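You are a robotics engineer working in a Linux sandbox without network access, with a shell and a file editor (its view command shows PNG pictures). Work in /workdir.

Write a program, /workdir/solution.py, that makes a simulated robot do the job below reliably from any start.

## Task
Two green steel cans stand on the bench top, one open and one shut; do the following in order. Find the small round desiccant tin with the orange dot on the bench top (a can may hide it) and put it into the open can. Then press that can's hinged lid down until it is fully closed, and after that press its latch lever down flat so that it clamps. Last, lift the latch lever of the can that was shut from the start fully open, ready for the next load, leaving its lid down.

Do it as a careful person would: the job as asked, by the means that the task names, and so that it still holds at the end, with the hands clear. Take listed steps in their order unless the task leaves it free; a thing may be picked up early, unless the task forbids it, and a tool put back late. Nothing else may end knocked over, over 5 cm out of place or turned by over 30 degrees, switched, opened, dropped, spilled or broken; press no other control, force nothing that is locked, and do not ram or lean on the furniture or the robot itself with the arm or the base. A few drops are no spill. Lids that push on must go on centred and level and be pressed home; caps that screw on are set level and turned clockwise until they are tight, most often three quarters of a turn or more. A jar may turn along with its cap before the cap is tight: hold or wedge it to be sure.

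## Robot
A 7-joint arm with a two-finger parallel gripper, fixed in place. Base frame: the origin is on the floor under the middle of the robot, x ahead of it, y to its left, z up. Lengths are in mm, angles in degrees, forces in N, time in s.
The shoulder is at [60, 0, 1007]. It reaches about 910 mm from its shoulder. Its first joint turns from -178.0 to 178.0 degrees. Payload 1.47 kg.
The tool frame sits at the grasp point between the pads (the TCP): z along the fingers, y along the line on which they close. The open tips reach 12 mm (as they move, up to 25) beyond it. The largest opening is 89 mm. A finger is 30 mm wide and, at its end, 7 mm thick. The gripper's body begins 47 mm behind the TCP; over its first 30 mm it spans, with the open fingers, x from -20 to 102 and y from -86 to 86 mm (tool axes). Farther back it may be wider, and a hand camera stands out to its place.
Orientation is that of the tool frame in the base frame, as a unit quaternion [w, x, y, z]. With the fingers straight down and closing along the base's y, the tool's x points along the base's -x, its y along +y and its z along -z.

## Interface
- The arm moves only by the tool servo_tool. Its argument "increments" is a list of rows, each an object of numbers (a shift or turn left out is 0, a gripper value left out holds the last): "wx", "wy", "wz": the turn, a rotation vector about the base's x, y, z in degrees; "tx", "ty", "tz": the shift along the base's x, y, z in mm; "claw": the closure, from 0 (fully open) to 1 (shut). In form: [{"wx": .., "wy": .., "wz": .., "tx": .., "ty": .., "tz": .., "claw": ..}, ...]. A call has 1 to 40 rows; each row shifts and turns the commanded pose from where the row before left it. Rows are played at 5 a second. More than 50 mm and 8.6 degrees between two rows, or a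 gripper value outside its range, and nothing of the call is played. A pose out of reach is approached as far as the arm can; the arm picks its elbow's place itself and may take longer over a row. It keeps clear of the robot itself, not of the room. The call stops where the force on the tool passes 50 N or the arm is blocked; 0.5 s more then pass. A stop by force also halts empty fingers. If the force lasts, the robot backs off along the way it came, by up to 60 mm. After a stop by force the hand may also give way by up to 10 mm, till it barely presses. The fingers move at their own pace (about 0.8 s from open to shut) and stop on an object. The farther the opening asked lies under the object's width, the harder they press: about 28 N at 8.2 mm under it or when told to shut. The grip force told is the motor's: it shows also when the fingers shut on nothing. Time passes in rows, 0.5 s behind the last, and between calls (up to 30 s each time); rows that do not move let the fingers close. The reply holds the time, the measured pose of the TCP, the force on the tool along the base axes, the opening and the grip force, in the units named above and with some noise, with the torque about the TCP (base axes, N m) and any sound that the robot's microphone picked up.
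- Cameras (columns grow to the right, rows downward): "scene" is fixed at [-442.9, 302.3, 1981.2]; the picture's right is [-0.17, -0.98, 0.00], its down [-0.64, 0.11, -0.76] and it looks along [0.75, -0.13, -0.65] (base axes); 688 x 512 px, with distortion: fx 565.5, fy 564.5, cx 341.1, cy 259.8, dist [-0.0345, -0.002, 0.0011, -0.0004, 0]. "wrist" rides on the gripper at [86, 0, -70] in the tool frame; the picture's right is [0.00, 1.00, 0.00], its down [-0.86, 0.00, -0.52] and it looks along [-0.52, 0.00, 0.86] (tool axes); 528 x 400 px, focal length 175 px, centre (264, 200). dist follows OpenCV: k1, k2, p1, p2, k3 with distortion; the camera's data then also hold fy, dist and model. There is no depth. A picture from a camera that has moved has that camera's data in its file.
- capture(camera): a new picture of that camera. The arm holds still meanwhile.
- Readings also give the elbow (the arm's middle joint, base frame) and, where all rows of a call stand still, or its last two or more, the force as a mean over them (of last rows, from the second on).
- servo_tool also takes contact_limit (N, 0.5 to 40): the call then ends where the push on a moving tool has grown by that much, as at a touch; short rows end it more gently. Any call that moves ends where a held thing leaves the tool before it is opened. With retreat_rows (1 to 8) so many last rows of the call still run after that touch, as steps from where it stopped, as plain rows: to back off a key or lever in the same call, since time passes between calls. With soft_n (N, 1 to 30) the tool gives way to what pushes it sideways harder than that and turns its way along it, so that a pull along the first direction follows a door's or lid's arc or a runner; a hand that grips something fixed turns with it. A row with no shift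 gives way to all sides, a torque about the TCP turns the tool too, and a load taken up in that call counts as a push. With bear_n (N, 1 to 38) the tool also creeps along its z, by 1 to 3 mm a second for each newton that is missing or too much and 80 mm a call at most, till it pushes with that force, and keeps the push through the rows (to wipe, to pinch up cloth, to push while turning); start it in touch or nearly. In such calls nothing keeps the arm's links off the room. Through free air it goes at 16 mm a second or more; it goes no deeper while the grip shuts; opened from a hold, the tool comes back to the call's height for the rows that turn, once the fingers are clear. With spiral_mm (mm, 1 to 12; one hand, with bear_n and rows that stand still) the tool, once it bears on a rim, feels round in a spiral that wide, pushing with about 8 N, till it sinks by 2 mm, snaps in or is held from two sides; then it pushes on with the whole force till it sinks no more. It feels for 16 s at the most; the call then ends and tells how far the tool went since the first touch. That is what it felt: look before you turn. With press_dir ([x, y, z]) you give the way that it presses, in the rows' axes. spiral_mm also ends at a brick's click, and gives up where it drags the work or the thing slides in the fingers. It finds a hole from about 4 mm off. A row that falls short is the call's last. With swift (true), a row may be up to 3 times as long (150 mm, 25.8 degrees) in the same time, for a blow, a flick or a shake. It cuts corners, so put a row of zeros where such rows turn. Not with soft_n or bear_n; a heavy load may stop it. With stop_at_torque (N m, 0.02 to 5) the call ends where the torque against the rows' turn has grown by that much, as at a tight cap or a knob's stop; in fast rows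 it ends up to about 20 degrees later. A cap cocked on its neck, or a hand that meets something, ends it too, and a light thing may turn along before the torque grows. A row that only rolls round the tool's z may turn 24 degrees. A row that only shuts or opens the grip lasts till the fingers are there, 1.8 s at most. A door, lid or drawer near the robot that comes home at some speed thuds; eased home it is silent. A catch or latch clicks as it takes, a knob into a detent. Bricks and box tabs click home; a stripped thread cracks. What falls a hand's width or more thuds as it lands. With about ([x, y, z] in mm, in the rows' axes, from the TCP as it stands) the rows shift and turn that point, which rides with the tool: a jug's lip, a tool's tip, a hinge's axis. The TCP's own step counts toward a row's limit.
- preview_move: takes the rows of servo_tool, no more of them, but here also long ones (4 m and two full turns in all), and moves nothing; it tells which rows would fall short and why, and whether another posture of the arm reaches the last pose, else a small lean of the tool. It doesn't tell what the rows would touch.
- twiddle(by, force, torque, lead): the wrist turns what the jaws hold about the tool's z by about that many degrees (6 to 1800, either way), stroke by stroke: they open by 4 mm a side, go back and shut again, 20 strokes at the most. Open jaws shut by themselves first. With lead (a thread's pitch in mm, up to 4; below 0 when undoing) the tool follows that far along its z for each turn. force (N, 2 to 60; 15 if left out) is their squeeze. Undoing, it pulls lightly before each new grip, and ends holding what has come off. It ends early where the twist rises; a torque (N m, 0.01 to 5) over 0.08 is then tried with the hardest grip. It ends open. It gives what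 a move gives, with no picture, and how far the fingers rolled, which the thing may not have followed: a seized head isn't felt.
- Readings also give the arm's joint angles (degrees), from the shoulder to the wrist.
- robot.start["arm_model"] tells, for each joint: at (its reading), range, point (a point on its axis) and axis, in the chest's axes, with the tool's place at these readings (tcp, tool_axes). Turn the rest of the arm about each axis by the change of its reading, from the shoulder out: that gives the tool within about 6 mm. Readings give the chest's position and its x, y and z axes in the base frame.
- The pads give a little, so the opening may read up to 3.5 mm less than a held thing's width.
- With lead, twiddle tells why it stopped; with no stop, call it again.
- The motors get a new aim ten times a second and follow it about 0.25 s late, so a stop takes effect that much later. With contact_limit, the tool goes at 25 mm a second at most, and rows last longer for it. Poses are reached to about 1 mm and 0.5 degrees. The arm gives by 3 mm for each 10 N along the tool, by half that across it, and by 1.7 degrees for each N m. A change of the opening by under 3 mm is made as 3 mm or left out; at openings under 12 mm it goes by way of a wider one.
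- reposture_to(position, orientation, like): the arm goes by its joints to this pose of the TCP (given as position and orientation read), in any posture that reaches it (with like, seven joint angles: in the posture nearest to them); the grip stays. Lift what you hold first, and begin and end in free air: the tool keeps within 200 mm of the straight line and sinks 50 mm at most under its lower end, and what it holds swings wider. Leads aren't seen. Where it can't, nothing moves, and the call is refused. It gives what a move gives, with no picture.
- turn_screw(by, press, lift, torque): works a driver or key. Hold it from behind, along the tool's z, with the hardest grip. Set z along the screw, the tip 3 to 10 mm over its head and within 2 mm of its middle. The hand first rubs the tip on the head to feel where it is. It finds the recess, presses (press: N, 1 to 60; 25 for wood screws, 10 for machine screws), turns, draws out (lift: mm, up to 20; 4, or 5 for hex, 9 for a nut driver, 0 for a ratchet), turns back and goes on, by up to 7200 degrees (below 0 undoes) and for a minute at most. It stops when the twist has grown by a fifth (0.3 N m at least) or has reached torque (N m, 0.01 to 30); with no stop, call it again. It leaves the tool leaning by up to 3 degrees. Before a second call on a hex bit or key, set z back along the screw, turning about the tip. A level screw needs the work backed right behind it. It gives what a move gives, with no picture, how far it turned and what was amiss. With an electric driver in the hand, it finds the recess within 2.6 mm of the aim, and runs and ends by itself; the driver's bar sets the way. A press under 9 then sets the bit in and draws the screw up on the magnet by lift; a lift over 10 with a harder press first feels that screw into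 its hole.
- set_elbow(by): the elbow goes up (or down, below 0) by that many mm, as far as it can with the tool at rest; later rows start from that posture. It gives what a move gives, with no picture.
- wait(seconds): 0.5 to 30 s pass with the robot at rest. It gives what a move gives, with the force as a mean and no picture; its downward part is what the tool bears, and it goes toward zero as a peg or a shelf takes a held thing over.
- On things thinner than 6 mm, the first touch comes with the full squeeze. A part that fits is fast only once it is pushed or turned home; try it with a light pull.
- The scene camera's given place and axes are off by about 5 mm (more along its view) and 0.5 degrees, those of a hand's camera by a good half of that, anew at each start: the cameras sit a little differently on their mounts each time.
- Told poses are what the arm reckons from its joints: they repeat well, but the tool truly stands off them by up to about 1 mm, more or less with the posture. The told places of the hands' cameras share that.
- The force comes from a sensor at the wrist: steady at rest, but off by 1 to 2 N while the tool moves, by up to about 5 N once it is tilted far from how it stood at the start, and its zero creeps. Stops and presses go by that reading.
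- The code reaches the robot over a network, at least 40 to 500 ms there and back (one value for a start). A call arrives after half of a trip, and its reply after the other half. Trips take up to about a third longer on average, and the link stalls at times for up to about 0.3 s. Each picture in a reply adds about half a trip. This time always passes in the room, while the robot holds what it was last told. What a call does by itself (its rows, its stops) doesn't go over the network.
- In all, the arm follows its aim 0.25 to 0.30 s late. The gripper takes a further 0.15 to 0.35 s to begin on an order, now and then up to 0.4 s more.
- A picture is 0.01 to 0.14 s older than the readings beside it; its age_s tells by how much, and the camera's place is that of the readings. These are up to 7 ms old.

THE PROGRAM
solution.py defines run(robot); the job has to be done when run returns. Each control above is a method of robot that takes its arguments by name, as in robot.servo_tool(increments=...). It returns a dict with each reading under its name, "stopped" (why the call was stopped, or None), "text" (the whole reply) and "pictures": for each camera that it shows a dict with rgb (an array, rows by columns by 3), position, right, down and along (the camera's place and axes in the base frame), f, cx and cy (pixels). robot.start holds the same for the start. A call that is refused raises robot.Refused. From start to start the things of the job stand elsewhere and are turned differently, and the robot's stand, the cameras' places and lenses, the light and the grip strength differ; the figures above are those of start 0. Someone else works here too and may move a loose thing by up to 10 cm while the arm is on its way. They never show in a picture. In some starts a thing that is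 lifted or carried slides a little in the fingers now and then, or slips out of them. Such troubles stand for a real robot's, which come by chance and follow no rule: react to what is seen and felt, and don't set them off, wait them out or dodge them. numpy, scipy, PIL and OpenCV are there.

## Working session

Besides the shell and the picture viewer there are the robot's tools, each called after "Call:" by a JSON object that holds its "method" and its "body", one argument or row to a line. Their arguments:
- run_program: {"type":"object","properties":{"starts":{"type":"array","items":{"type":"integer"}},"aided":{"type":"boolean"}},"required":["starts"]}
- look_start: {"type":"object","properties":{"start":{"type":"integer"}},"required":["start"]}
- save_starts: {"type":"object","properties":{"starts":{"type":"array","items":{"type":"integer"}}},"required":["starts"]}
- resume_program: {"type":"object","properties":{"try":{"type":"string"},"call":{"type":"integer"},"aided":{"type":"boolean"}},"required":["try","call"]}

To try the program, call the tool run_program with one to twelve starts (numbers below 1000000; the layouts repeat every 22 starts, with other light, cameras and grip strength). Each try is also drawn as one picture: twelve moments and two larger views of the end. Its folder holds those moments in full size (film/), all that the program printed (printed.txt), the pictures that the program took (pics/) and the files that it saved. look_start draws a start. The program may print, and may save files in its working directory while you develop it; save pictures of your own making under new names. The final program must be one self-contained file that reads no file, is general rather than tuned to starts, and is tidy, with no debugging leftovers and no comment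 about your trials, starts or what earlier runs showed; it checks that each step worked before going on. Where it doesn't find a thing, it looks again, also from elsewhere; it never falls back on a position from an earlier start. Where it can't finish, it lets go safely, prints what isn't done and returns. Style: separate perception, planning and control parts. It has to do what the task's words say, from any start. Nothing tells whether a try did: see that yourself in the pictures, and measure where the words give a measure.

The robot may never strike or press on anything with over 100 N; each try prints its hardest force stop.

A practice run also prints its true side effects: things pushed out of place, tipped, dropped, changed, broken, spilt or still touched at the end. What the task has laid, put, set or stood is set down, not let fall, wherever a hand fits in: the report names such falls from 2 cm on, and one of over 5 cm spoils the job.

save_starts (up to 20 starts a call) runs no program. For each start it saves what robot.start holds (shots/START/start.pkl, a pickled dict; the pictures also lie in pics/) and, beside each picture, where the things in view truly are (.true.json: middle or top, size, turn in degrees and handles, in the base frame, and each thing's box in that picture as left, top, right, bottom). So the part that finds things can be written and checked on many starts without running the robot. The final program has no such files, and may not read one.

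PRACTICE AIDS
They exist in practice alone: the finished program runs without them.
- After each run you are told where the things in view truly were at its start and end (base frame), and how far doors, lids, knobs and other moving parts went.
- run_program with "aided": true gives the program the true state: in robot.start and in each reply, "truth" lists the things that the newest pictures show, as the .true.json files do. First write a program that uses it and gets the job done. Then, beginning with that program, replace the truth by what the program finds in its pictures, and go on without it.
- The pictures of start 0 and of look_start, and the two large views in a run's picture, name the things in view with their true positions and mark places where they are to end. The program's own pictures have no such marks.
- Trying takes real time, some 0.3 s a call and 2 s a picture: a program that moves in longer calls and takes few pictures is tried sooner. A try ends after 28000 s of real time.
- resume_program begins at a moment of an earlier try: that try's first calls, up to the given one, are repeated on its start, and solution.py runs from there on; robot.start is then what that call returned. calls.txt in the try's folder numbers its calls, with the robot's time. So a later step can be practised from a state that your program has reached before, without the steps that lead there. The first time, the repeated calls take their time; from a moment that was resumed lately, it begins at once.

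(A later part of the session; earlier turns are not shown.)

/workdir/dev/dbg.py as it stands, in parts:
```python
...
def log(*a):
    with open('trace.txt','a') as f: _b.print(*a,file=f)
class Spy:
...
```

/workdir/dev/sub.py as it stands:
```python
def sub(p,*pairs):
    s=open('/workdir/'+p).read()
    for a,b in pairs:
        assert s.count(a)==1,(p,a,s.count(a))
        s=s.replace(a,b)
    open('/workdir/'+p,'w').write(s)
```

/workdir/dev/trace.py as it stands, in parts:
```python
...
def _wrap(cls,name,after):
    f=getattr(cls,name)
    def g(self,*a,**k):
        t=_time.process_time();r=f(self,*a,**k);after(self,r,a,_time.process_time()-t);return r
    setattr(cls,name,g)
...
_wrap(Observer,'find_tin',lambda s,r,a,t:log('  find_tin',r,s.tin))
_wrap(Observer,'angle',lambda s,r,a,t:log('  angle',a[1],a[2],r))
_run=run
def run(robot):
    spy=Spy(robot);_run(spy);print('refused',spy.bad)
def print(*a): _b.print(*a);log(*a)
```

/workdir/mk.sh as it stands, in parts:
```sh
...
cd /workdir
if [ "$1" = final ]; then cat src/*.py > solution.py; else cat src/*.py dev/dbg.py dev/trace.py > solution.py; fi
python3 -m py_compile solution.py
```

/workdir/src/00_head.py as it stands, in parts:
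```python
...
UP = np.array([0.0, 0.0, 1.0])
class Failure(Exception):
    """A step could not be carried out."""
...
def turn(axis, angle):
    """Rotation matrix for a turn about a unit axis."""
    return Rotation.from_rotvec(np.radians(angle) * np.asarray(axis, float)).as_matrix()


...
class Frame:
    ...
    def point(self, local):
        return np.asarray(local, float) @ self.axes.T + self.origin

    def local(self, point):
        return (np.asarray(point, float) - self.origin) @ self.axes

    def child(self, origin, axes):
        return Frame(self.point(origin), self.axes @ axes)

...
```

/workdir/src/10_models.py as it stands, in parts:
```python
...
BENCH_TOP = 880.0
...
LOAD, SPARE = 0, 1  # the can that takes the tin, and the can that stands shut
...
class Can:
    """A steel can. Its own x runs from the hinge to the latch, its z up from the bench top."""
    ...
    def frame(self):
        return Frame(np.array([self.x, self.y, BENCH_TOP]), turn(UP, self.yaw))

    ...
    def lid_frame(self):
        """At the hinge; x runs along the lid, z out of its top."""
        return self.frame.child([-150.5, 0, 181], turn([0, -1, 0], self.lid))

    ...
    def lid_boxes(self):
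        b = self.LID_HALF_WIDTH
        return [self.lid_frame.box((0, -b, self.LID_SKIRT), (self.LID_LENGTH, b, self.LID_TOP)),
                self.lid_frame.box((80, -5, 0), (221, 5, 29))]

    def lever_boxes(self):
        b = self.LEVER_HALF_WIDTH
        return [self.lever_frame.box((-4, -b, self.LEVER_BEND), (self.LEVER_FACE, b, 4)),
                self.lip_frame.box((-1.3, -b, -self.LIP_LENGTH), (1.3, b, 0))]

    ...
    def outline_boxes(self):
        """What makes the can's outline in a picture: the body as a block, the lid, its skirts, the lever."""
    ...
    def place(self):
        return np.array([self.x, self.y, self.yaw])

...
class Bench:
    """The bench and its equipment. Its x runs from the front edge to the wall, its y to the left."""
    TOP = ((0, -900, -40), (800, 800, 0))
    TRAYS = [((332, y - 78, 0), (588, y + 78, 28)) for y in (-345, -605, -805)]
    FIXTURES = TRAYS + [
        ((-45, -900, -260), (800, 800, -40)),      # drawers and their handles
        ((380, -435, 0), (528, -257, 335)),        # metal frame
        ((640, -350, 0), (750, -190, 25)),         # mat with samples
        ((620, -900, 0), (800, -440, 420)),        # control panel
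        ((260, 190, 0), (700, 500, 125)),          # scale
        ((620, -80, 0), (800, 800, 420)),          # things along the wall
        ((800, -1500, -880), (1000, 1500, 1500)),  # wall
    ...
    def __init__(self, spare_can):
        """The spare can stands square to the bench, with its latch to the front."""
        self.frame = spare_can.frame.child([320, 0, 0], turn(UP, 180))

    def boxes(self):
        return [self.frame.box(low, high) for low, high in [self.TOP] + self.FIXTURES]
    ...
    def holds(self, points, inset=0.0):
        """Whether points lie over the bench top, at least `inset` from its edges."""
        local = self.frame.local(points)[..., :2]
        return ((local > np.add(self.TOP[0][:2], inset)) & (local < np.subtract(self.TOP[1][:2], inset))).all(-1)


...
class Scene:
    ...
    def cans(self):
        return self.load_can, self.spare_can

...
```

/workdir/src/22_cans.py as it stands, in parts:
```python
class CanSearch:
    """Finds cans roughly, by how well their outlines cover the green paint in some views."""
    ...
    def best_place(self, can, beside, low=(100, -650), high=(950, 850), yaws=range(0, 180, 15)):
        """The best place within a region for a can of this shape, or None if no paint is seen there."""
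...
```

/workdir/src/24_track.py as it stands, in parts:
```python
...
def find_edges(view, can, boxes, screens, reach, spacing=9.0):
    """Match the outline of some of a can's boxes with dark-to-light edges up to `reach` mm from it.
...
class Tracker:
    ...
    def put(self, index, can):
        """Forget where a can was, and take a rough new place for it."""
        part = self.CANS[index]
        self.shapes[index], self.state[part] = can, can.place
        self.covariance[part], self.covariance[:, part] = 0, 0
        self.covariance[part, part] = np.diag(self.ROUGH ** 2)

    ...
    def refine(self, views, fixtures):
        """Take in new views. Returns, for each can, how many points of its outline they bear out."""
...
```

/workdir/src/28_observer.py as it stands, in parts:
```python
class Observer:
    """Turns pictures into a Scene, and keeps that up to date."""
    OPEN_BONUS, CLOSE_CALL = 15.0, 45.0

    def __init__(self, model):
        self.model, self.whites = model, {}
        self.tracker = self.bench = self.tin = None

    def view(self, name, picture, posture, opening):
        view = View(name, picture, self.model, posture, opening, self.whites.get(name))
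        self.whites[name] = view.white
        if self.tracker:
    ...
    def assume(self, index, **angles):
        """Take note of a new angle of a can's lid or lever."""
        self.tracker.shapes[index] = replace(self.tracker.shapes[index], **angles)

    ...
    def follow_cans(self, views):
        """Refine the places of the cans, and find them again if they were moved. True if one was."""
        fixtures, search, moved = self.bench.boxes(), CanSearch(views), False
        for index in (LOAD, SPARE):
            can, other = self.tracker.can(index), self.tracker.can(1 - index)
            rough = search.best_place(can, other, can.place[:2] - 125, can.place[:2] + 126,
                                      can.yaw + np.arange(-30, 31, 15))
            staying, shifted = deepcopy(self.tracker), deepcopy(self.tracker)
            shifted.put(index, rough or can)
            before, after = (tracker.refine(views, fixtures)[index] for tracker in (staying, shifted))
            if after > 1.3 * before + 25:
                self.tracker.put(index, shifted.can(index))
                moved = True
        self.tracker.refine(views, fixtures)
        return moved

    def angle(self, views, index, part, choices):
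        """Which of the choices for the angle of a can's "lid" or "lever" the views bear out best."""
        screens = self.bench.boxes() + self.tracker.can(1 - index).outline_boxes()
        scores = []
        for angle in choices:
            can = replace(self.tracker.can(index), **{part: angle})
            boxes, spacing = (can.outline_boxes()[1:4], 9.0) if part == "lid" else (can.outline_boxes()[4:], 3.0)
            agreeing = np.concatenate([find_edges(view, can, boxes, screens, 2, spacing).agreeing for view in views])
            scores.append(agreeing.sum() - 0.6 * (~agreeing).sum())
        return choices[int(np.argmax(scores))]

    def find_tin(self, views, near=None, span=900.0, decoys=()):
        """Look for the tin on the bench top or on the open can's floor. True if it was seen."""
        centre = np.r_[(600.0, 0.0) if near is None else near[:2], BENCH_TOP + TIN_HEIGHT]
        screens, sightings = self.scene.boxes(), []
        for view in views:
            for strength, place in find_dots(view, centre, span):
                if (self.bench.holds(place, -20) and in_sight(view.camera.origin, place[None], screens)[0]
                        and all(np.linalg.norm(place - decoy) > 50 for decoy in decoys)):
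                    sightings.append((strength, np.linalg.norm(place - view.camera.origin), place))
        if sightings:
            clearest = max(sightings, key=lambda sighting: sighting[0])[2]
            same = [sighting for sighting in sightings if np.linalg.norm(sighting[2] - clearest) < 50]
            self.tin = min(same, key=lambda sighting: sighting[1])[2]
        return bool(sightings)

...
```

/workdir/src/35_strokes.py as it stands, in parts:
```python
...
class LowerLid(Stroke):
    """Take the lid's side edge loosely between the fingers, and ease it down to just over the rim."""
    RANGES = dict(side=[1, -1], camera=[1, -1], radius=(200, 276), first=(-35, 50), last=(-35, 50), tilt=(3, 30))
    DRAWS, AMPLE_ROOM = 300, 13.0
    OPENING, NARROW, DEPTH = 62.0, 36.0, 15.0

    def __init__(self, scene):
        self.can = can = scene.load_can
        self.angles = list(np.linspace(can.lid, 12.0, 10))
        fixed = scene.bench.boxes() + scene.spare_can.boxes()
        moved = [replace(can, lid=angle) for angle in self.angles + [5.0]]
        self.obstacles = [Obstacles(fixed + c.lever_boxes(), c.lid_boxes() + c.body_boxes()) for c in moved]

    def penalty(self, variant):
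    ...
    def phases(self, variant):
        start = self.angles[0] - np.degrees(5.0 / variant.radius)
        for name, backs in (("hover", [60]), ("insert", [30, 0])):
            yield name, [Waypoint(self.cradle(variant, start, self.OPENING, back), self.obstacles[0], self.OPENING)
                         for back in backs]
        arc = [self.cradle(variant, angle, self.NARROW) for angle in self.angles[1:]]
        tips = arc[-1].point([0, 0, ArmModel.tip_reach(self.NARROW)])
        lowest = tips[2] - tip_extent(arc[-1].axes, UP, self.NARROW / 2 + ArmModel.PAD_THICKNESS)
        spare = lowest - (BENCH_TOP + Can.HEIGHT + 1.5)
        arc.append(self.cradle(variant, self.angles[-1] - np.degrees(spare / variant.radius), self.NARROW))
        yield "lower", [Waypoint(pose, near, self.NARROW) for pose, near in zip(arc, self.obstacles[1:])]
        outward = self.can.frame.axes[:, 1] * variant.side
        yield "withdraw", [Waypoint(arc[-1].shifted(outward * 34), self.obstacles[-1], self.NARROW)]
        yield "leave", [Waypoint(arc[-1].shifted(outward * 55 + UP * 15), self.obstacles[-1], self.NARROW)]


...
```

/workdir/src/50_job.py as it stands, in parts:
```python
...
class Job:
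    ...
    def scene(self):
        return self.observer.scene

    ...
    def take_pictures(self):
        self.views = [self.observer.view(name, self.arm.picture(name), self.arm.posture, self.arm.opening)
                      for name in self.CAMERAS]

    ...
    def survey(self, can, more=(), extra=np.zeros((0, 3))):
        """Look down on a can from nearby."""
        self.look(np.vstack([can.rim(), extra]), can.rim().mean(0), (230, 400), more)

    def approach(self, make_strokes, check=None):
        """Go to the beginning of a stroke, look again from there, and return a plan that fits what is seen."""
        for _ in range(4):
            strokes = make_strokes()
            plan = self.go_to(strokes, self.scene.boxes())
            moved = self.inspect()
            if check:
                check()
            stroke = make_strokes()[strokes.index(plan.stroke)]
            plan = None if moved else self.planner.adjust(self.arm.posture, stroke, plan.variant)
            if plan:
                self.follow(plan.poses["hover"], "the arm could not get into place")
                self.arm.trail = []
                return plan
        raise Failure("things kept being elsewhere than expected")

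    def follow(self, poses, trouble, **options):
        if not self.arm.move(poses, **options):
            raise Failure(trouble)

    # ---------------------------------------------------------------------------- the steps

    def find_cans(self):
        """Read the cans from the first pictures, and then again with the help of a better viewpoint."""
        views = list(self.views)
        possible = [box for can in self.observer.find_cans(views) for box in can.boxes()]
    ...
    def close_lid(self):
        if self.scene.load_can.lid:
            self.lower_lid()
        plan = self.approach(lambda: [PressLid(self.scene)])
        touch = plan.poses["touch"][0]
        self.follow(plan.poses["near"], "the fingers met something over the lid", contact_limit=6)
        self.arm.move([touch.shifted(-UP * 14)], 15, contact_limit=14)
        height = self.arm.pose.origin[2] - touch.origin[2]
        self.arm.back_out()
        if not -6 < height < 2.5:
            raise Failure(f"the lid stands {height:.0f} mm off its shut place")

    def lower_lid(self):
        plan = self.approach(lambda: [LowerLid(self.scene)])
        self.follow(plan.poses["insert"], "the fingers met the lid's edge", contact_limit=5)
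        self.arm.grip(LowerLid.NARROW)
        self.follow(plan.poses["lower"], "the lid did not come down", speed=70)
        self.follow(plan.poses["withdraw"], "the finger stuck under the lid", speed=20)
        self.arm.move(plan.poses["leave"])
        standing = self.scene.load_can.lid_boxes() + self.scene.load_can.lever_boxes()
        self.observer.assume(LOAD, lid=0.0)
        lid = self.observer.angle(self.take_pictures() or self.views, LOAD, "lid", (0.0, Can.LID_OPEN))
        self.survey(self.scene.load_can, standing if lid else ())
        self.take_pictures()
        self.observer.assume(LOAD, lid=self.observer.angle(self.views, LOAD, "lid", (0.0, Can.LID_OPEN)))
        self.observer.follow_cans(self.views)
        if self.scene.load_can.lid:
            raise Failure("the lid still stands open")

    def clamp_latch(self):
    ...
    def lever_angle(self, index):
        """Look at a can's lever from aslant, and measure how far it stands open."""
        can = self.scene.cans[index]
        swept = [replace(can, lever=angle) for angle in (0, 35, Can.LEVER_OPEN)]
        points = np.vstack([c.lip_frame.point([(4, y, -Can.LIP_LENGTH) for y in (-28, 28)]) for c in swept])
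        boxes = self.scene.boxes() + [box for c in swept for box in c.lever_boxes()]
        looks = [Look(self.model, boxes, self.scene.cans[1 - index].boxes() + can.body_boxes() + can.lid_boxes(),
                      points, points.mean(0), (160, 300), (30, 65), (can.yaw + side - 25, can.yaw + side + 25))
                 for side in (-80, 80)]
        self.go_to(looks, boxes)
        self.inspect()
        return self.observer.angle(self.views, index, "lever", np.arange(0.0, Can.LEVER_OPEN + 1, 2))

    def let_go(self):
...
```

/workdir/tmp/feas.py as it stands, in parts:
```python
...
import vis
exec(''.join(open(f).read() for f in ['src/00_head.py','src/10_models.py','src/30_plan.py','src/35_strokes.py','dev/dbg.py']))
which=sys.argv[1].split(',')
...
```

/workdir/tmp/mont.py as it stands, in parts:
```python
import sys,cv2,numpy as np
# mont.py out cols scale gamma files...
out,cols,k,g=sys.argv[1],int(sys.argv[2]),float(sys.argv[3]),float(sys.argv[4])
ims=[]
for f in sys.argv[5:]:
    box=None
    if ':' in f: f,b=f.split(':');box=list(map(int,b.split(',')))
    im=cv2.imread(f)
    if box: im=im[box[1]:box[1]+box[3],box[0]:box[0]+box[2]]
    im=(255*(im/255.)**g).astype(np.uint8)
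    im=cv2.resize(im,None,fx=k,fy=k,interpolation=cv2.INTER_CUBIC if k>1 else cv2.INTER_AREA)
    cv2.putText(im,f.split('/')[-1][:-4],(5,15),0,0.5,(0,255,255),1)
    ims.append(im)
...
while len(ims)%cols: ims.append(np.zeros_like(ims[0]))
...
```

View /workdir/tmp/a.png

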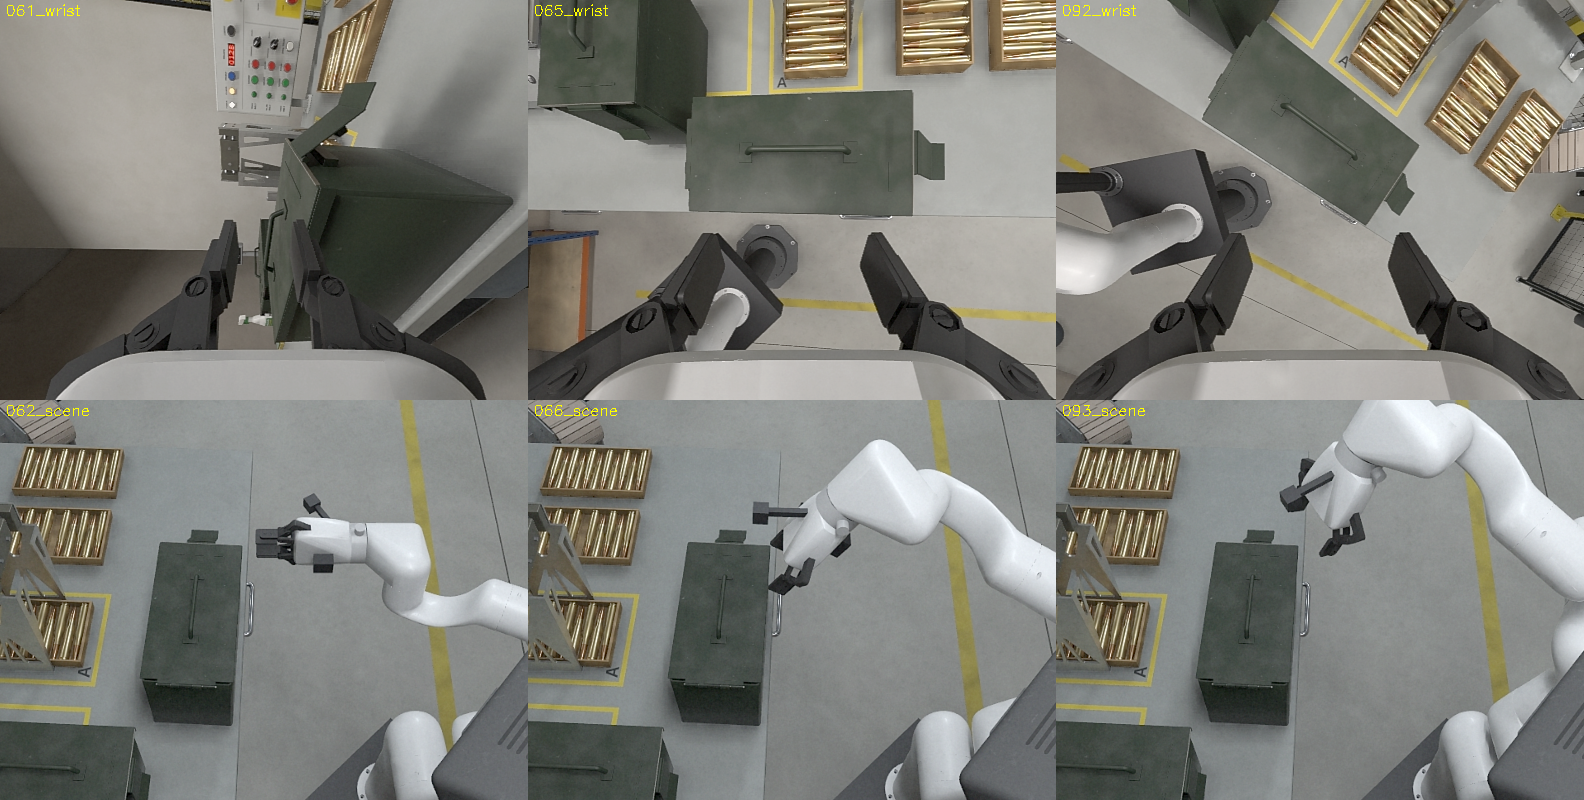

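```bash
cd /workdir/runs/017_start7/pics && python3 /workdir/tmp/mont.py /workdir/tmp/a.png 4 2.2 0.7 000_scene.png:210,170,170,230 036_scene.png:210,170,170,230 052_scene.png:210,170,170,230 062_scene.png:210,170,170,230 066_scene.png:210,170,170,230 077_scene.png:210,170,170,230 087_scene.png:210,170,170,230 136_scene.png:210,170,170,230; cd /workdir; for f in runs/01[347]*/trace.txt; do echo $f $(grep -B1 -m1 thud $f | head -1 | cut -c1-90); done; sed -n '/PlaceTin/,/LowerLid/p' runs/017_start7/trace.txt | cut -c1-200
```

```text
runs/014_start1/trace.txt #39 servo t76 [ 357.5 135.1 1098.3] F [-2.6 1.1 -4.2] op 36.4 2.2 q [62, -63, -3, 163, -
runs/014_start2/trace.txt #39 servo t84 [ 292.7 145.4 1098. ] F [-0.8 -0.3 0.7] op 35.2 0.0 q [36, -64, -45, 160,
runs/014_start4/trace.txt #35 servo t75 [ 436.4 -17.9 1095.9] F [-0.7 -1.7 2.7] op 35.6 0.0 q [43, -88, -70, 161,
runs/014_start5/trace.txt #48 servo t92 [ 560.1 113. 1096.1] F [-0.9 0.3 -1.4] op 35.5 0.1 q [5, 18, -25, 105, 80
runs/017_start10/trace.txt #36 servo t78 [ 367.9 -99.5 1099.9] F [-1.8 2.1 -4.4] op 37.2 2.4 q [64, -101, -25, 167,
runs/017_start11/trace.txt
runs/017_start6/trace.txt #40 servo t78 [ 340.6 65.2 1098.2] F [-0.5 -0.7 1.8] op 35.2 0.0 q [9, -70, -35, 167, 4
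runs/017_start7/trace.txt #48 servo t86 [ 530.5 -17.4 1095.6] F [-1.3 0.6 2.4] op 35.6 0.1 q [62, -72, -70, 148,
runs/017_start8/trace.txt #45 servo t84 [ 579.1 -160.5 1098.6] F [ 0.7 -0.5 -1.5] op 36.9 0.7 q [-30, 36, -21, 81, -
runs/017_start9/trace.txt #42 servo t79 [ 396.5 77.1 1098.6] F [-3. -2.7 -4.1] op 36.8 2.9 q [75, -94, -33, 167,
  plans 431 0.5s PlaceTin along=34 end=0 side=-1 slant=29 pitch=12 room 9.0 score 68 [13, 18, -13, 65, 13, 106, -105]
#20 repos t33 [ 706.    98.8 1126.9] F [ 0.  -0.2 -0.7] op 51.3 20.8 q [21, 30, -21, 55, 11, 82, -57]  dq 3  []
#21 repos t35 [ 565.4   71.2 1137.7] F [ 0.2  0.  -0.4] op 51.3 20.9 q [13, 18, -13, 65, 13, 106, -105]  dq 0  []
  follow 0.8s  [500.8 131.6 -42.8] lid 103 +-1.0 [ 437.8  509.5 -135. ] lid 0 +-1.9 cam [0.3 1.  4.1]
  adjust PlaceTin along=34 end=0 side=-1 slant=29 pitch=12 room 9.0 score 72 [13, 18, -13, 65, 13, 106, -105]
#24 servo t37 [ 565.6   71.2 1137.3] F [ 0.3 -0.1 -0.6] op 51.3 21.2 q [13, 18, -13, 65, 13, 106, -105]   []
#25 servo t46 [534.7  99.9 937.3] F [ 0.3 -0.1 -0.5] op 51.3 21.2 q [16, 10, -9, 108, 12, 70, -105]   []
#26 servo t49 [531.8 103.8 914.3] F [-0.2 -0.2  0.4] op 51.3 20.9 q [16, 11, -9, 111, 12, 66, -106]  ['stopped in row 10: the force on the tool changed by as much '] []
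#27 servo t50 [531.2 103.4 914.5] F [ 0.1  0.  -0.1] op 58.1 0.0 q [16, 11, -9, 111, 12, 66, -106]   []
#28 servo t55 [ 564.5   71.5 1135.8] F [ 0.2  0.1 -0.5] op 58.1 0.2 q [11, 18, -10, 66, 12, 105, -105]   []
  follow 0.8s  [501.  131.3 -42.9] lid 103 +-0.9 [ 437.9  509.5 -135. ] lid 0 +-1.8 cam [0.4 1.  4.3]
  find_tin True [528.1 102.4 894. ]
  plans 339 0.9s LowerLid side=-1 camer=-1 radiu=276 first=23 last=-1 tilt=3 room 13.0 score 55 [39, -73, 3, 135, 0, 50, -11]
```

View /workdir/tmp/a.png

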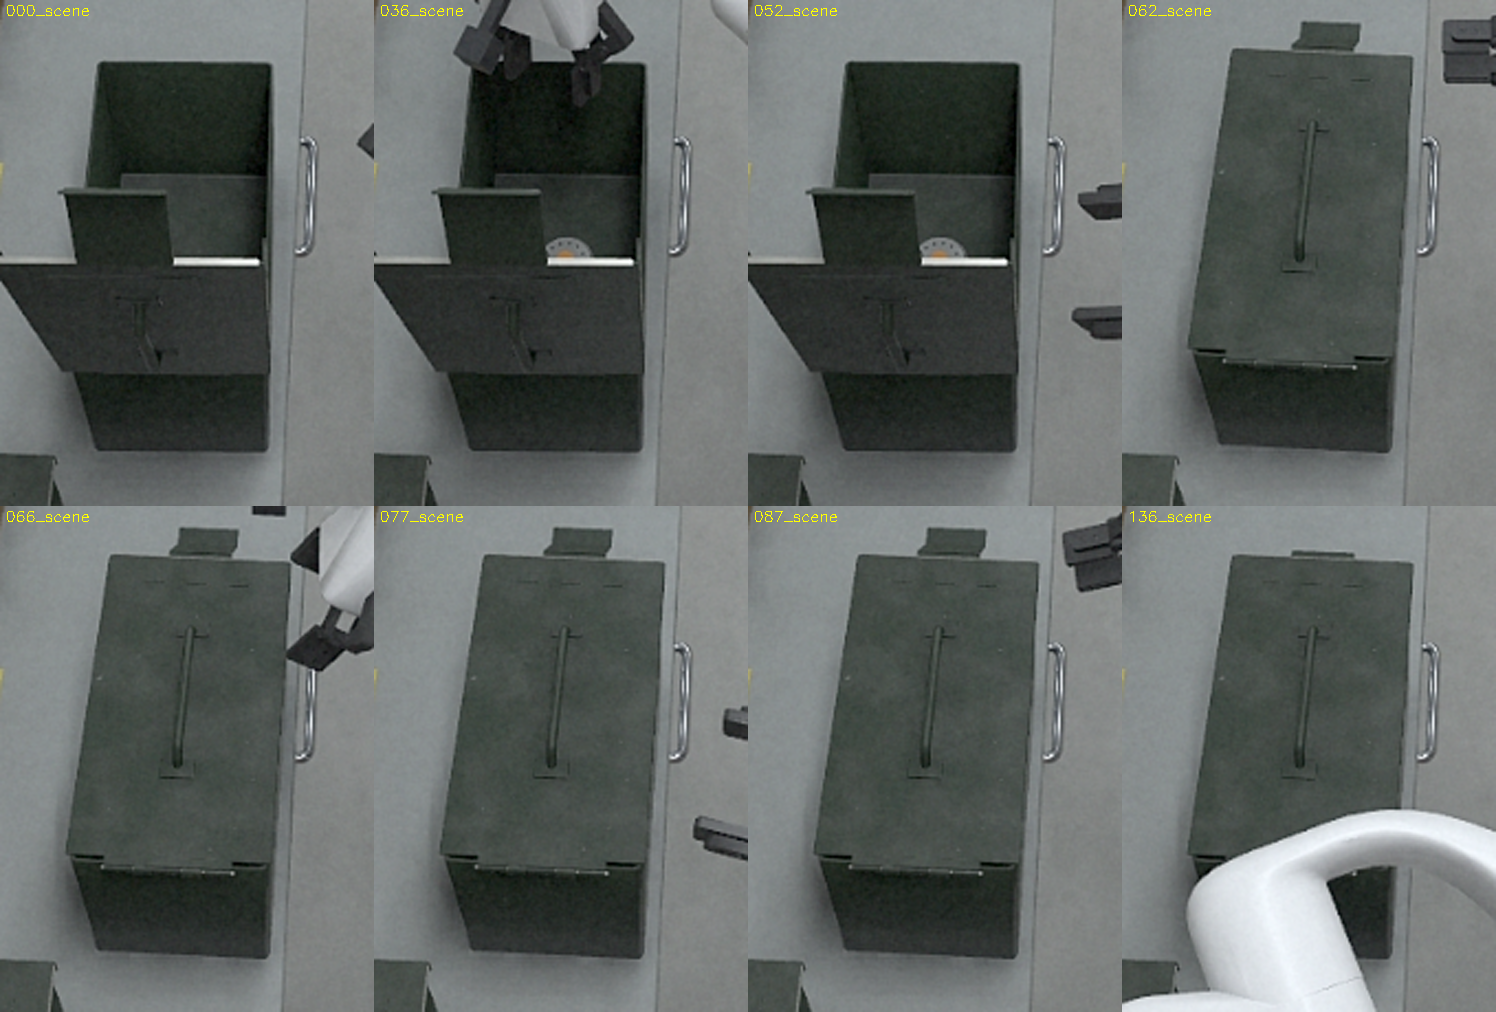

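```bash
cd /workdir && df -h /workdir | tail -1 && cat dev/vis.py | head -40 && cat > tmp/e1.py <<'EOF'
exec(open('/workdir/dev/sub.py').read())
sub('src/35_strokes.py',
('''    OPENING, NARROW, DEPTH = 62.0, 36.0, 15.0
''','''    OPENING, NARROW, DEPTH, RIM_GAP = 62.0, 36.0, 15.0, 4.0
'''),
('(BENCH_TOP + Can.HEIGHT + 1.5)','(BENCH_TOP + Can.HEIGHT + self.RIM_GAP)'))
sub('src/28_observer.py',
('''        for index in (LOAD, SPARE):
            can, other = self.tracker.can(index), self.tracker.can(1 - index)
            rough = search.best_place(can, other, can.place[:2] - 125, can.place[:2] + 126,
                                      can.yaw + np.arange(-30, 31, 15))
            staying, shifted = deepcopy(self.tracker), deepcopy(self.tracker)
            shifted.put(index, rough or can)
            before, after = (tracker.refine(views, fixtures)[index] for tracker in (staying, shifted))
            if after > 1.3 * before + 25:
                self.tracker.put(index, shifted.can(index))
                moved = True
        self.tracker.refine(views, fixtures)
        return moved

    def angle(self, views, index, part, choices):
        """Which of the choices for the angle of a can's "lid" or "lever" the views bear out best."""
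        screens = self.bench.boxes() + self.tracker.can(1 - index).outline_boxes()
        scores = []
        for angle in choices:
            can = replace(self.tracker.can(index), **{part: angle})
            boxes, spacing = (can.outline_boxes()[1:4], 9.0) if part == "lid" else (can.outline_boxes()[4:], 3.0)
            agreeing = np.concatenate([find_edges(view, can, boxes, screens, 2, spacing).agreeing for view in views])
            scores.append(agreeing.sum() - 0.6 * (~agreeing).sum())
        return choices[int(np.argmax(scores))]
''','''        staying = deepcopy(self.tracker).refine(views, fixtures)
        for index in (LOAD, SPARE):
            can, other = self.tracker.can(index), self.tracker.can(1 - index)
            rough = search.best_place(can, other, can.place[:2] - 125, can.place[:2] + 126,
                                      can.yaw + np.arange(-30, 31, 15))
            rivals = []
            for guess in [rough or can] + [replace(can, yaw=can.yaw + twist) for twist in (-7, 0, 7)]:
                tracker = deepcopy(self.tracker)
                tracker.put(index, guess)
                rivals.append((tracker.refine(views, fixtures)[index], tracker.can(index)))
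            support, found = max(rivals, key=lambda rival: rival[0])
            if support > 1.2 * staying[index] + 18:
                self.tracker.put(index, found)
                moved = True
        self.tracker.refine(views, fixtures)
        if self.bench.has_in_place(self.tracker.can(SPARE)):
            self.bench = Bench(self.tracker.can(SPARE))
        return moved

    def lid_stands_open(self, views):
        """Whether the views are dark where the lid of the can to load would stand."""
        search, (can, spare) = CanSearch(views), self.scene.cans
        opened, shut = (search.scores(replace(can, lid=lid), can.place, spare)[0] for lid in (Can.LID_OPEN, 0.0))
        return opened > shut + self.CLEAR_LEAD

    def likeliest_lever(self, views, index, cans):
        """Which of these guesses at a can has its lever where the views show an outline."""
        screens = self.bench.boxes() + self.tracker.can(1 - index).outline_boxes()

        def support(can):
            edges = [find_edges(view, can, can.outline_boxes()[4:], screens, 2, 3.0) for view in views]
            return sum(np.where(part.agreeing, 1, -0.6).sum() for part in edges)

        return max(cans, key=support)
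'''),
('''    OPEN_BONUS, CLOSE_CALL = 15.0, 45.0
''','''    OPEN_BONUS, CLOSE_CALL, CLEAR_LEAD = 15.0, 45.0, 10.0
'''),
('self.bench.holds(place, -20)','self.bench.holds(place, -100)'))
sub('src/10_models.py',
('''        self.frame = spare_can.frame.child([320, 0, 0], turn(UP, 180))

''','''        self.frame = spare_can.frame.child([self.SPARE_PLACE, 0, 0], turn(UP, 180))

    def has_in_place(self, spare_can):
        return np.linalg.norm(self.frame.local(spare_can.frame.origin) - [self.SPARE_PLACE, 0, 0]) < 20

'''),
('''    TOP = ((0, -900, -40), (800, 800, 0))
''','''    TOP, SPARE_PLACE = ((0, -900, -40), (800, 800, 0)), 320.0
'''))
sub('src/50_job.py',
('''        standing = self.scene.load_can.lid_boxes() + self.scene.load_can.lever_boxes()
        self.observer.assume(LOAD, lid=0.0)
        lid = self.observer.angle(self.take_pictures() or self.views, LOAD, "lid", (0.0, Can.LID_OPEN))
        self.survey(self.scene.load_can, standing if lid else ())
        self.take_pictures()
        self.observer.assume(LOAD, lid=self.observer.angle(self.views, LOAD, "lid", (0.0, Can.LID_OPEN)))
        self.observer.follow_cans(self.views)
        if self.scene.load_can.lid:
            raise Failure("the lid still stands open")
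''','''        self.arm.trail = []
        self.check_lid()
        if self.scene.load_can.lid:
            raise Failure("the lid still stands open")

    def check_lid(self):
        """See whether the lid is up or down, from a viewpoint that is safe either way."""
        opened = replace(self.scene.load_can, lid=Can.LID_OPEN)
        self.survey(opened, opened.boxes() + replace(opened, lid=0.0).boxes(), opened.lid_frame.point([(150, 0, 0)] * 8))
        self.take_pictures()
        self.observer.assume(LOAD, lid=Can.LID_OPEN * self.observer.lid_stands_open(self.views))
        self.observer.follow_cans(self.views)
'''),
('''        if not -6 < height < 2.5:
''','''        if not -6 < height < 2.5:
            self.check_lid()
'''),
('''        return self.observer.angle(self.views, index, "lever", np.arange(0.0, Can.LEVER_OPEN + 1, 2))
''','''        guesses = [replace(self.scene.cans[index], lever=angle) for angle in np.arange(0.0, Can.LEVER_OPEN + 1, 2)]
        return self.observer.likeliest_lever(self.views, index, guesses).lever
'''))
sub('dev/trace.py',
('''_wrap(Observer,'angle',lambda s,r,a,t:log('  angle',a[1],a[2],r))
''','''_wrap(Observer,'likeliest_lever',lambda s,r,a,t:log('  lever',a[1],r.lever,r.yaw))
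_wrap(Observer,'lid_stands_open',lambda s,r,a,t:log('  lid open',r))
import pickle as _pickle
_REC=[];_SPY=[None];_count={'wrist':0,'scene':0}
_view=Observer.view
def _v(self,name,picture,posture,opening):
    v=_view(self,name,picture,posture,opening);v.rec=(name,_count[name],posture,opening,v.white);_count[name]+=1;return v
Observer.view=_v
_follow=Observer.follow_cans
def _f(self,views):
    t=self.tracker
    _REC.append(dict(views=[v.rec for v in views],state=t.state.copy(),cov=t.covariance.copy(),shapes=[tuple(map(float,(c.x,c.y,c.yaw,c.lid,c.lever))) for c in t.shapes],bench=(self.bench.frame.origin,self.bench.frame.axes),truth=_SPY[0].truth))
    return _follow(self,views)
Observer.follow_cans=_f
'''),
('''    spy=Spy(robot);_run(spy);print('refused',spy.bad)
''','''    spy=_SPY[0]=Spy(robot);_run(spy);print('refused',spy.bad)
    _pickle.dump((_REC,{k:v for k,v in robot.start.items() if k!='pictures'}),open('rec.pkl','wb'))
'''))
EOF
python3 tmp/e1.py && ./mk.sh
```

```text
/dev/vda        252G  1.9G   80G   3% /
import pickle,json,numpy as np,cv2
def load(s): return pickle.load(open(f'/workdir/shots/{s}/start.pkl','rb'))
def truth(s):
    T={}
    for c in('scene','wrist'):
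        for t in json.load(open(f'/workdir/shots/{s}/pics/000_{c}.true.json'))['things']:
            T[(t['name'],tuple(t.get('centre',t.get('top'))))]=t
    return list(T.values())
def loadpic(path):
    c=json.load(open(path+'.json'))
    c={k:(np.array(v) if isinstance(v,list) else v) for k,v in c.items()}
    c['rgb']=cv2.imread(path+'.png')[:,:,::-1].copy()
    return c
def proj(c,P):
    d=np.asarray(P,float)-c['position']
    z=d@c['along'];x=d@c['right']/z;y=d@c['down']/z
    if 'dist' in c:
        k1,k2,p1,p2,k3=c['dist'];r2=x*x+y*y;k=1+k1*r2+k2*r2**2+k3*r2**3
        x,y=x*k+2*p1*x*y+p2*(r2+2*x*x),y*k+p1*(r2+2*y*y)+2*p2*x*y
    return np.stack([x*c['f']+c['cx'],y*c.get('fy',c['f'])+c['cy']],-1),z
def ray(c,uv):
    K=np.array([[c['f'],0,c['cx']],[0,c.get('fy',c['f']),c['cy']],[0,0,1.]])
    x,y=cv2.undistortPoints(np.array(uv,float).reshape(1,1,2),K,np.array(c.get('dist',np.zeros(5)),float)).ravel()
    d=c['right']*x+c['down']*y+c['along'];return d/np.linalg.norm(d)
def tri(obs):
    A=np.zeros((3,3));b=np.zeros(3)
    for o,d in obs:
        M=np.eye(3)-np.outer(d,d);A+=M;b+=M@o
    p=np.linalg.solve(A,b)
    return p,[round(float(np.linalg.norm(np.cross(p-o,d))),1) for o,d in obs]
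def benchframe(s):
    L=[t for t in truth(s) if t['name']=='can latch' and t['now']<5 and (abs(t['axis'][0]+.71)<.02 or t['axis'][1]==1)][0]
    o=np.array(L['pivot']);o[2]=0
    a=np.array([1,1,0])/2**.5 if L['axis'][0]<-.5 else np.array([1.,0,0])
    return o,np.column_stack([a,[-a[1],a[0],0],[0,0,1]])
```

Call:
{"method": "run_program", "body": {
  "starts": [11,12,14,15,16,17],
  "aided": true
}}

```text
start 11: the program ran to its end; ended at 184 s after 97 calls; force stops 0; side effects: none; picture: runs/018_start11/film.png
truly, at the start (base frame, mm): orange-dot desiccant tin middle [667.0, -129.0, 887.0], turned 36.0 degrees; waiting unmarked steel can top [410.0, 279.0, 883.0], turned 13.0 degrees; can lid middle [454.0, 93.0, 1209.0], turned to 103.0 degrees (shut 0.0, open 103.0); can latch middle [461.0, 62.0, 1401.0], turned to 70.0 degrees (shut 0.0, open 70.0); can latch middle [220.0, 502.0, 1022.0], turned to -0.0 degrees (shut 0.0, open 70.0); waiting unmarked steel can middle [409.0, 283.0, 971.0], turned 13.0 degrees
truly, at the end (base frame, mm): can lid middle [411.0, 279.0, 1066.0], turned to -0.0 degrees (shut 0.0, open 103.0); can latch middle [375.0, 433.0, 1022.0], turned to -0.0 degrees (shut 0.0, open 70.0); can latch middle [191.0, 479.0, 1054.0], turned to 69.9 degrees (shut 0.0, open 70.0); can lid middle [330.0, 615.0, 1066.0], turned to -0.0 degrees (shut 0.0, open 103.0); lot 2210 steel can middle [328.0, 614.0, 971.0], turned 135.0 degrees; waiting unmarked steel can middle [410.0, 281.0, 971.0], turned 13.0 degrees
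truly, parts that move: can lid turns from 0 (shut) to 103 (open) degrees: 103 at the start, 103 to 103 on the way, 103 at the end; can latch turns from 0 (shut) to 70 (open) degrees: 70 at the start, 70 to 70 on the way, 70 at the end; can latch turns from 0 (shut) to 70 (open) degrees: -0 at the start, -0 to -0 on the way, -0 at the end; can lid turns from 0 (shut) to 103 (open) degrees: 103 at the start, 5.5 to 103 on the way, 5.5 at the end; can lid turns from 0 (shut) to 103 (open) degrees: -0 at the start, -0 to -0 on the way, -0 at the end; right bench drawer slides from 0 (shut) to 360 (open) mm: 0 at the start, 0 to 0 on the way, 0 at the end; can latch turns from 0 (shut) to 70 (open) degrees: 70 at the start, 70 to 70 on the way, 70 at the end; can latch turns from 0 (shut) to 70 (open) degrees: 67.8 at the start, 67.8 to 67.8 on the way, 67.8 at the end
The job is done.
refused 0

start 12: the program ran to its end; ended at 220 s after 119 calls; force stops 0; side effects: none; picture: runs/018_start12/film.png
truly, at the start (base frame, mm): orange-dot desiccant tin middle [842.0, 32.0, 887.0], turned 40.0 degrees; can lid middle [608.0, 88.0, 1209.0], turned to 103.0 degrees (shut 0.0, open 103.0); can latch middle [635.0, 71.0, 1401.0], turned to 70.0 degrees (shut 0.0, open 70.0); can latch middle [255.0, 467.0, 1022.0], turned to -0.0 degrees (shut 0.0, open 70.0); waiting unmarked steel can middle [442.0, 191.0, 971.0], turned 58.0 degrees
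truly, at the end (base frame, mm): can lid middle [445.0, 190.0, 1066.0], turned to -0.0 degrees (shut 0.0, open 103.0); can latch middle [311.0, 273.0, 1022.0], turned to -0.0 degrees (shut 0.0, open 70.0); can latch middle [229.0, 441.0, 1053.0], turned to 68.9 degrees (shut 0.0, open 70.0); can lid middle [366.0, 579.0, 1066.0], turned to -0.0 degrees (shut 0.0, open 103.0); lot 2210 steel can middle [364.0, 577.0, 971.0], turned 135.0 degrees; bench scale tare button middle [135.0, 800.0, 944.0], slid to -0.0 (shut 0.0, open 2.0); waiting unmarked steel can middle [442.0, 191.0, 971.0], turned 58.0 degrees
truly, parts that move: can lid turns from 0 (shut) to 103 (open) degrees: 103 at the start, -0 to 103 on the way, -0 at the end; can latch turns from 0 (shut) to 70 (open) degrees: 70 at the start, 70 to 70 on the way, 70 at the end; can latch turns from 0 (shut) to 70 (open) degrees: -0 at the start, -0 to 68.9 on the way, 68.9 at the end; can lid turns from 0 (shut) to 103 (open) degrees: 103 at the start, -0 to 103 on the way, -0 at the end; can lid turns from 0 (shut) to 103 (open) degrees: -0 at the start, -0 to 0.4 on the way, -0 at the end; right bench drawer slides from 0 (shut) to 360 (open) mm: 0 at the start, 0 to 0 on the way, 0 at the end; can latch turns from 0 (shut) to 70 (open) degrees: 69.3 at the start, 69.3 to 69.3 on the way, 69.3 at the end; can latch turns from 0 (shut) to 70 (open) degrees: 47.2 at the start, -0 to 47.2 on the way, -0 at the end
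While closing that can's lid: the lid still stands open
The job is done.
refused 1

start 14: the program ran to its end; ended at 175 s after 86 calls; force stops 0; side effects: none; picture: runs/018_start14/film.png
truly, at the start (base frame, mm): orange-dot desiccant tin middle [629.0, -66.0, 887.0], turned 66.0 degrees; waiting unmarked steel can top [370.0, 233.0, 883.0], turned 160.0 degrees; can lid middle [434.0, 412.0, 1209.0], turned to 103.0 degrees (shut 0.0, open 103.0); can latch middle [445.0, 442.0, 1401.0], turned to 70.0 degrees (shut 0.0, open 70.0); can latch middle [184.0, 467.0, 1022.0], turned to -0.0 degrees (shut 0.0, open 70.0); waiting unmarked steel can middle [368.0, 228.0, 971.0], turned 160.0 degrees
truly, at the end (base frame, mm): can lid middle [369.0, 231.0, 1066.0], turned to -0.0 degrees (shut 0.0, open 103.0); can latch middle [315.0, 83.0, 1022.0], turned to -0.0 degrees (shut 0.0, open 70.0); can latch middle [158.0, 442.0, 1054.0], turned to 70.0 degrees (shut 0.0, open 70.0); can lid middle [296.0, 579.0, 1066.0], turned to -0.0 degrees (shut 0.0, open 103.0); lot 2210 steel can middle [294.0, 577.0, 971.0], turned 135.0 degrees; waiting unmarked steel can middle [368.0, 229.0, 971.0], turned 160.0 degrees
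truly, parts that move: can lid turns from 0 (shut) to 103 (open) degrees: 103 at the start, -0 to 103 on the way, -0 at the end; can latch turns from 0 (shut) to 70 (open) degrees: 70 at the start, 70 to 70 on the way, 70 at the end; can latch turns from 0 (shut) to 70 (open) degrees: -0 at the start, -0 to -0 on the way, 0 at the end; right bench drawer slides from 0 (shut) to 360 (open) mm: 0 at the start, 0 to 0 on the way, 0 at the end; can lid turns from 0 (shut) to 103 (open) degrees: 103 at the start, -0 to 103 on the way, -0 at the end; can lid turns from 0 (shut) to 103 (open) degrees: -0 at the start, -0 to 0.6 on the way, -0 at the end; can latch turns from 0 (shut) to 70 (open) degrees: 69.1 at the start, 69.1 to 69.1 on the way, 69.1 at the end; can latch turns from 0 (shut) to 70 (open) degrees: 46.6 at the start, -0 to 46.6 on the way, -0 at the end
The job is done.
refused 1

start 15: the program ran to its end; ended at 173 s after 88 calls; force stops 0; side effects: none; picture: runs/018_start15/film.png
truly, at the start (base frame, mm): orange-dot desiccant tin middle [808.0, -44.0, 887.0], turned 105.0 degrees; can lid middle [550.0, 153.0, 1209.0], turned to 103.0 degrees (shut 0.0, open 103.0); can latch middle [578.0, 139.0, 1401.0], turned to 70.0 degrees (shut 0.0, open 70.0); can latch middle [184.0, 467.0, 1022.0], turned to -0.0 degrees (shut 0.0, open 70.0); waiting unmarked steel can middle [376.0, 240.0, 971.0], turned 63.0 degrees
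truly, at the end (base frame, mm): can lid middle [378.0, 239.0, 1066.0], turned to -0.0 degrees (shut 0.0, open 103.0); can latch middle [237.0, 310.0, 1022.0], turned to -0.0 degrees (shut 0.0, open 70.0); can latch middle [158.0, 441.0, 1054.0], turned to 70.0 degrees (shut 0.0, open 70.0); can lid middle [296.0, 579.0, 1066.0], turned to -0.0 degrees (shut 0.0, open 103.0); lot 2210 steel can middle [294.0, 577.0, 971.0], turned 135.0 degrees; waiting unmarked steel can middle [376.0, 240.0, 971.0], turned 63.0 degrees
truly, parts that move: can lid turns from 0 (shut) to 103 (open) degrees: 103 at the start, 103 to 103 on the way, 103 at the end; can latch turns from 0 (shut) to 70 (open) degrees: 70 at the start, 70 to 70 on the way, 70 at the end; can latch turns from 0 (shut) to 70 (open) degrees: -0 at the start, -0 to 70 on the way, 70 at the end; emergency stop slides from 0 (shut) to 8 (open) mm: 0 at the start, 0 to 0 on the way, 0 at the end; can lid turns from 0 (shut) to 103 (open) degrees: 103 at the start, -0 to 103 on the way, -0 at the end; can lid turns from 0 (shut) to 103 (open) degrees: -0 at the start, -0 to 0.4 on the way, -0 at the end; right bench drawer slides from 0 (shut) to 360 (open) mm: 0 at the start, 0 to 0 on the way, 0 at the end; can latch turns from 0 (shut) to 70 (open) degrees: 69 at the start, 69 to 69 on the way, 69 at the end
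The job is done.
refused 0

start 16: the program ran to its end; ended at 226 s after 94 calls; force stops 0; side effects: none; picture: runs/018_start16/film.png
truly, at the start (base frame, mm): orange-dot desiccant tin middle [704.0, -74.0, 887.0], turned 116.0 degrees; waiting unmarked steel can top [580.0, 115.0, 883.0], turned 6.0 degrees; can lid middle [600.0, -75.0, 1209.0], turned to 103.0 degrees (shut 0.0, open 103.0); can latch middle [604.0, -106.0, 1401.0], turned to 70.0 degrees (shut 0.0, open 70.0); can latch middle [255.0, 467.0, 1022.0], turned to -0.0 degrees (shut 0.0, open 70.0); waiting unmarked steel can middle [579.0, 119.0, 971.0], turned 6.0 degrees
truly, at the end (base frame, mm): orange-dot desiccant tin middle [579.0, 86.0, 891.0], turned -9.0 degrees; can lid middle [579.0, 116.0, 1066.0], turned to -0.0 degrees (shut 0.0, open 103.0); can latch middle [562.0, 273.0, 1022.0], turned to -0.0 degrees (shut 0.0, open 70.0); can latch middle [229.0, 441.0, 1054.0], turned to 70.0 degrees (shut 0.0, open 70.0); can lid middle [367.0, 579.0, 1066.0], turned to -0.0 degrees (shut 0.0, open 103.0); lot 2210 steel can middle [365.0, 577.0, 971.0], turned 135.0 degrees
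truly, parts that move: can lid turns from 0 (shut) to 103 (open) degrees: 103 at the start, -0 to 103 on the way, -0 at the end; can latch turns from 0 (shut) to 70 (open) degrees: 70 at the start, 70 to 70 on the way, 70 at the end; can latch turns from 0 (shut) to 70 (open) degrees: -0 at the start, -0 to -0 on the way, -0 at the end; right bench drawer slides from 0 (shut) to 360 (open) mm: 0 at the start, 0 to 0 on the way, 0 at the end; can lid turns from 0 (shut) to 103 (open) degrees: 6 at the start, 6 to 6 on the way, 6 at the end; can latch turns from 0 (shut) to 70 (open) degrees: 68.7 at the start, 68.7 to 68.7 on the way, 68.7 at the end; can lid turns from 0 (shut) to 103 (open) degrees: -0 at the start, -0 to -0 on the way, -0 at the end; can lid turns from 0 (shut) to 103 (open) degrees: -0 at the start, -0 to -0 on the way, -0 at the end
The job is done.
refused 0

start 17: the program ran to its end; ended at 165 s after 85 calls; force stops 0; side effects: none; picture: runs/018_start17/film.png
truly, at the start (base frame, mm): orange-dot desiccant tin middle [687.0, 117.0, 887.0], turned -163.0 degrees; waiting unmarked steel can top [464.0, 206.0, 883.0], turned -176.0 degrees; can lid middle [452.0, 397.0, 1209.0], turned to 103.0 degrees (shut 0.0, open 103.0); can latch middle [450.0, 428.0, 1401.0], turned to 70.0 degrees (shut 0.0, open 70.0); can latch middle [220.0, 502.0, 1022.0], turned to -0.0 degrees (shut 0.0, open 70.0); waiting unmarked steel can middle [464.0, 202.0, 971.0], turned -176.0 degrees
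truly, at the end (base frame, mm): can lid middle [464.0, 205.0, 1066.0], turned to -0.0 degrees (shut 0.0, open 103.0); can latch middle [474.0, 47.0, 1022.0], turned to -0.0 degrees (shut 0.0, open 70.0); can latch middle [193.0, 476.0, 1054.0], turned to 70.0 degrees (shut 0.0, open 70.0); can lid middle [331.0, 614.0, 1066.0], turned to -0.0 degrees (shut 0.0, open 103.0); lot 2210 steel can middle [329.0, 612.0, 971.0], turned 135.0 degrees
truly, parts that move: can lid turns from 0 (shut) to 103 (open) degrees: 103 at the start, -0 to 103 on the way, -0 at the end; can latch turns from 0 (shut) to 70 (open) degrees: 70 at the start, 70 to 70 on the way, 70 at the end; can latch turns from 0 (shut) to 70 (open) degrees: -0 at the start, -0 to 70 on the way, 70 at the end; right bench drawer slides from 0 (shut) to 360 (open) mm: 0 at the start, 0 to 0 on the way, 0 at the end; can latch turns from 0 (shut) to 70 (open) degrees: 70 at the start, 70 to 70 on the way, 70 at the end; can lid turns from 0 (shut) to 103 (open) degrees: 103 at the start, -0 to 103 on the way, -0 at the end; can lid turns from 0 (shut) to 103 (open) degrees: -0 at the start, -0 to 0.4 on the way, -0 at the end; can latch turns from 0 (shut) to 70 (open) degrees: 68.8 at the start, 68.8 to 68.8 on the way, 68.8 at the end
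The job is done.
refused 0
```

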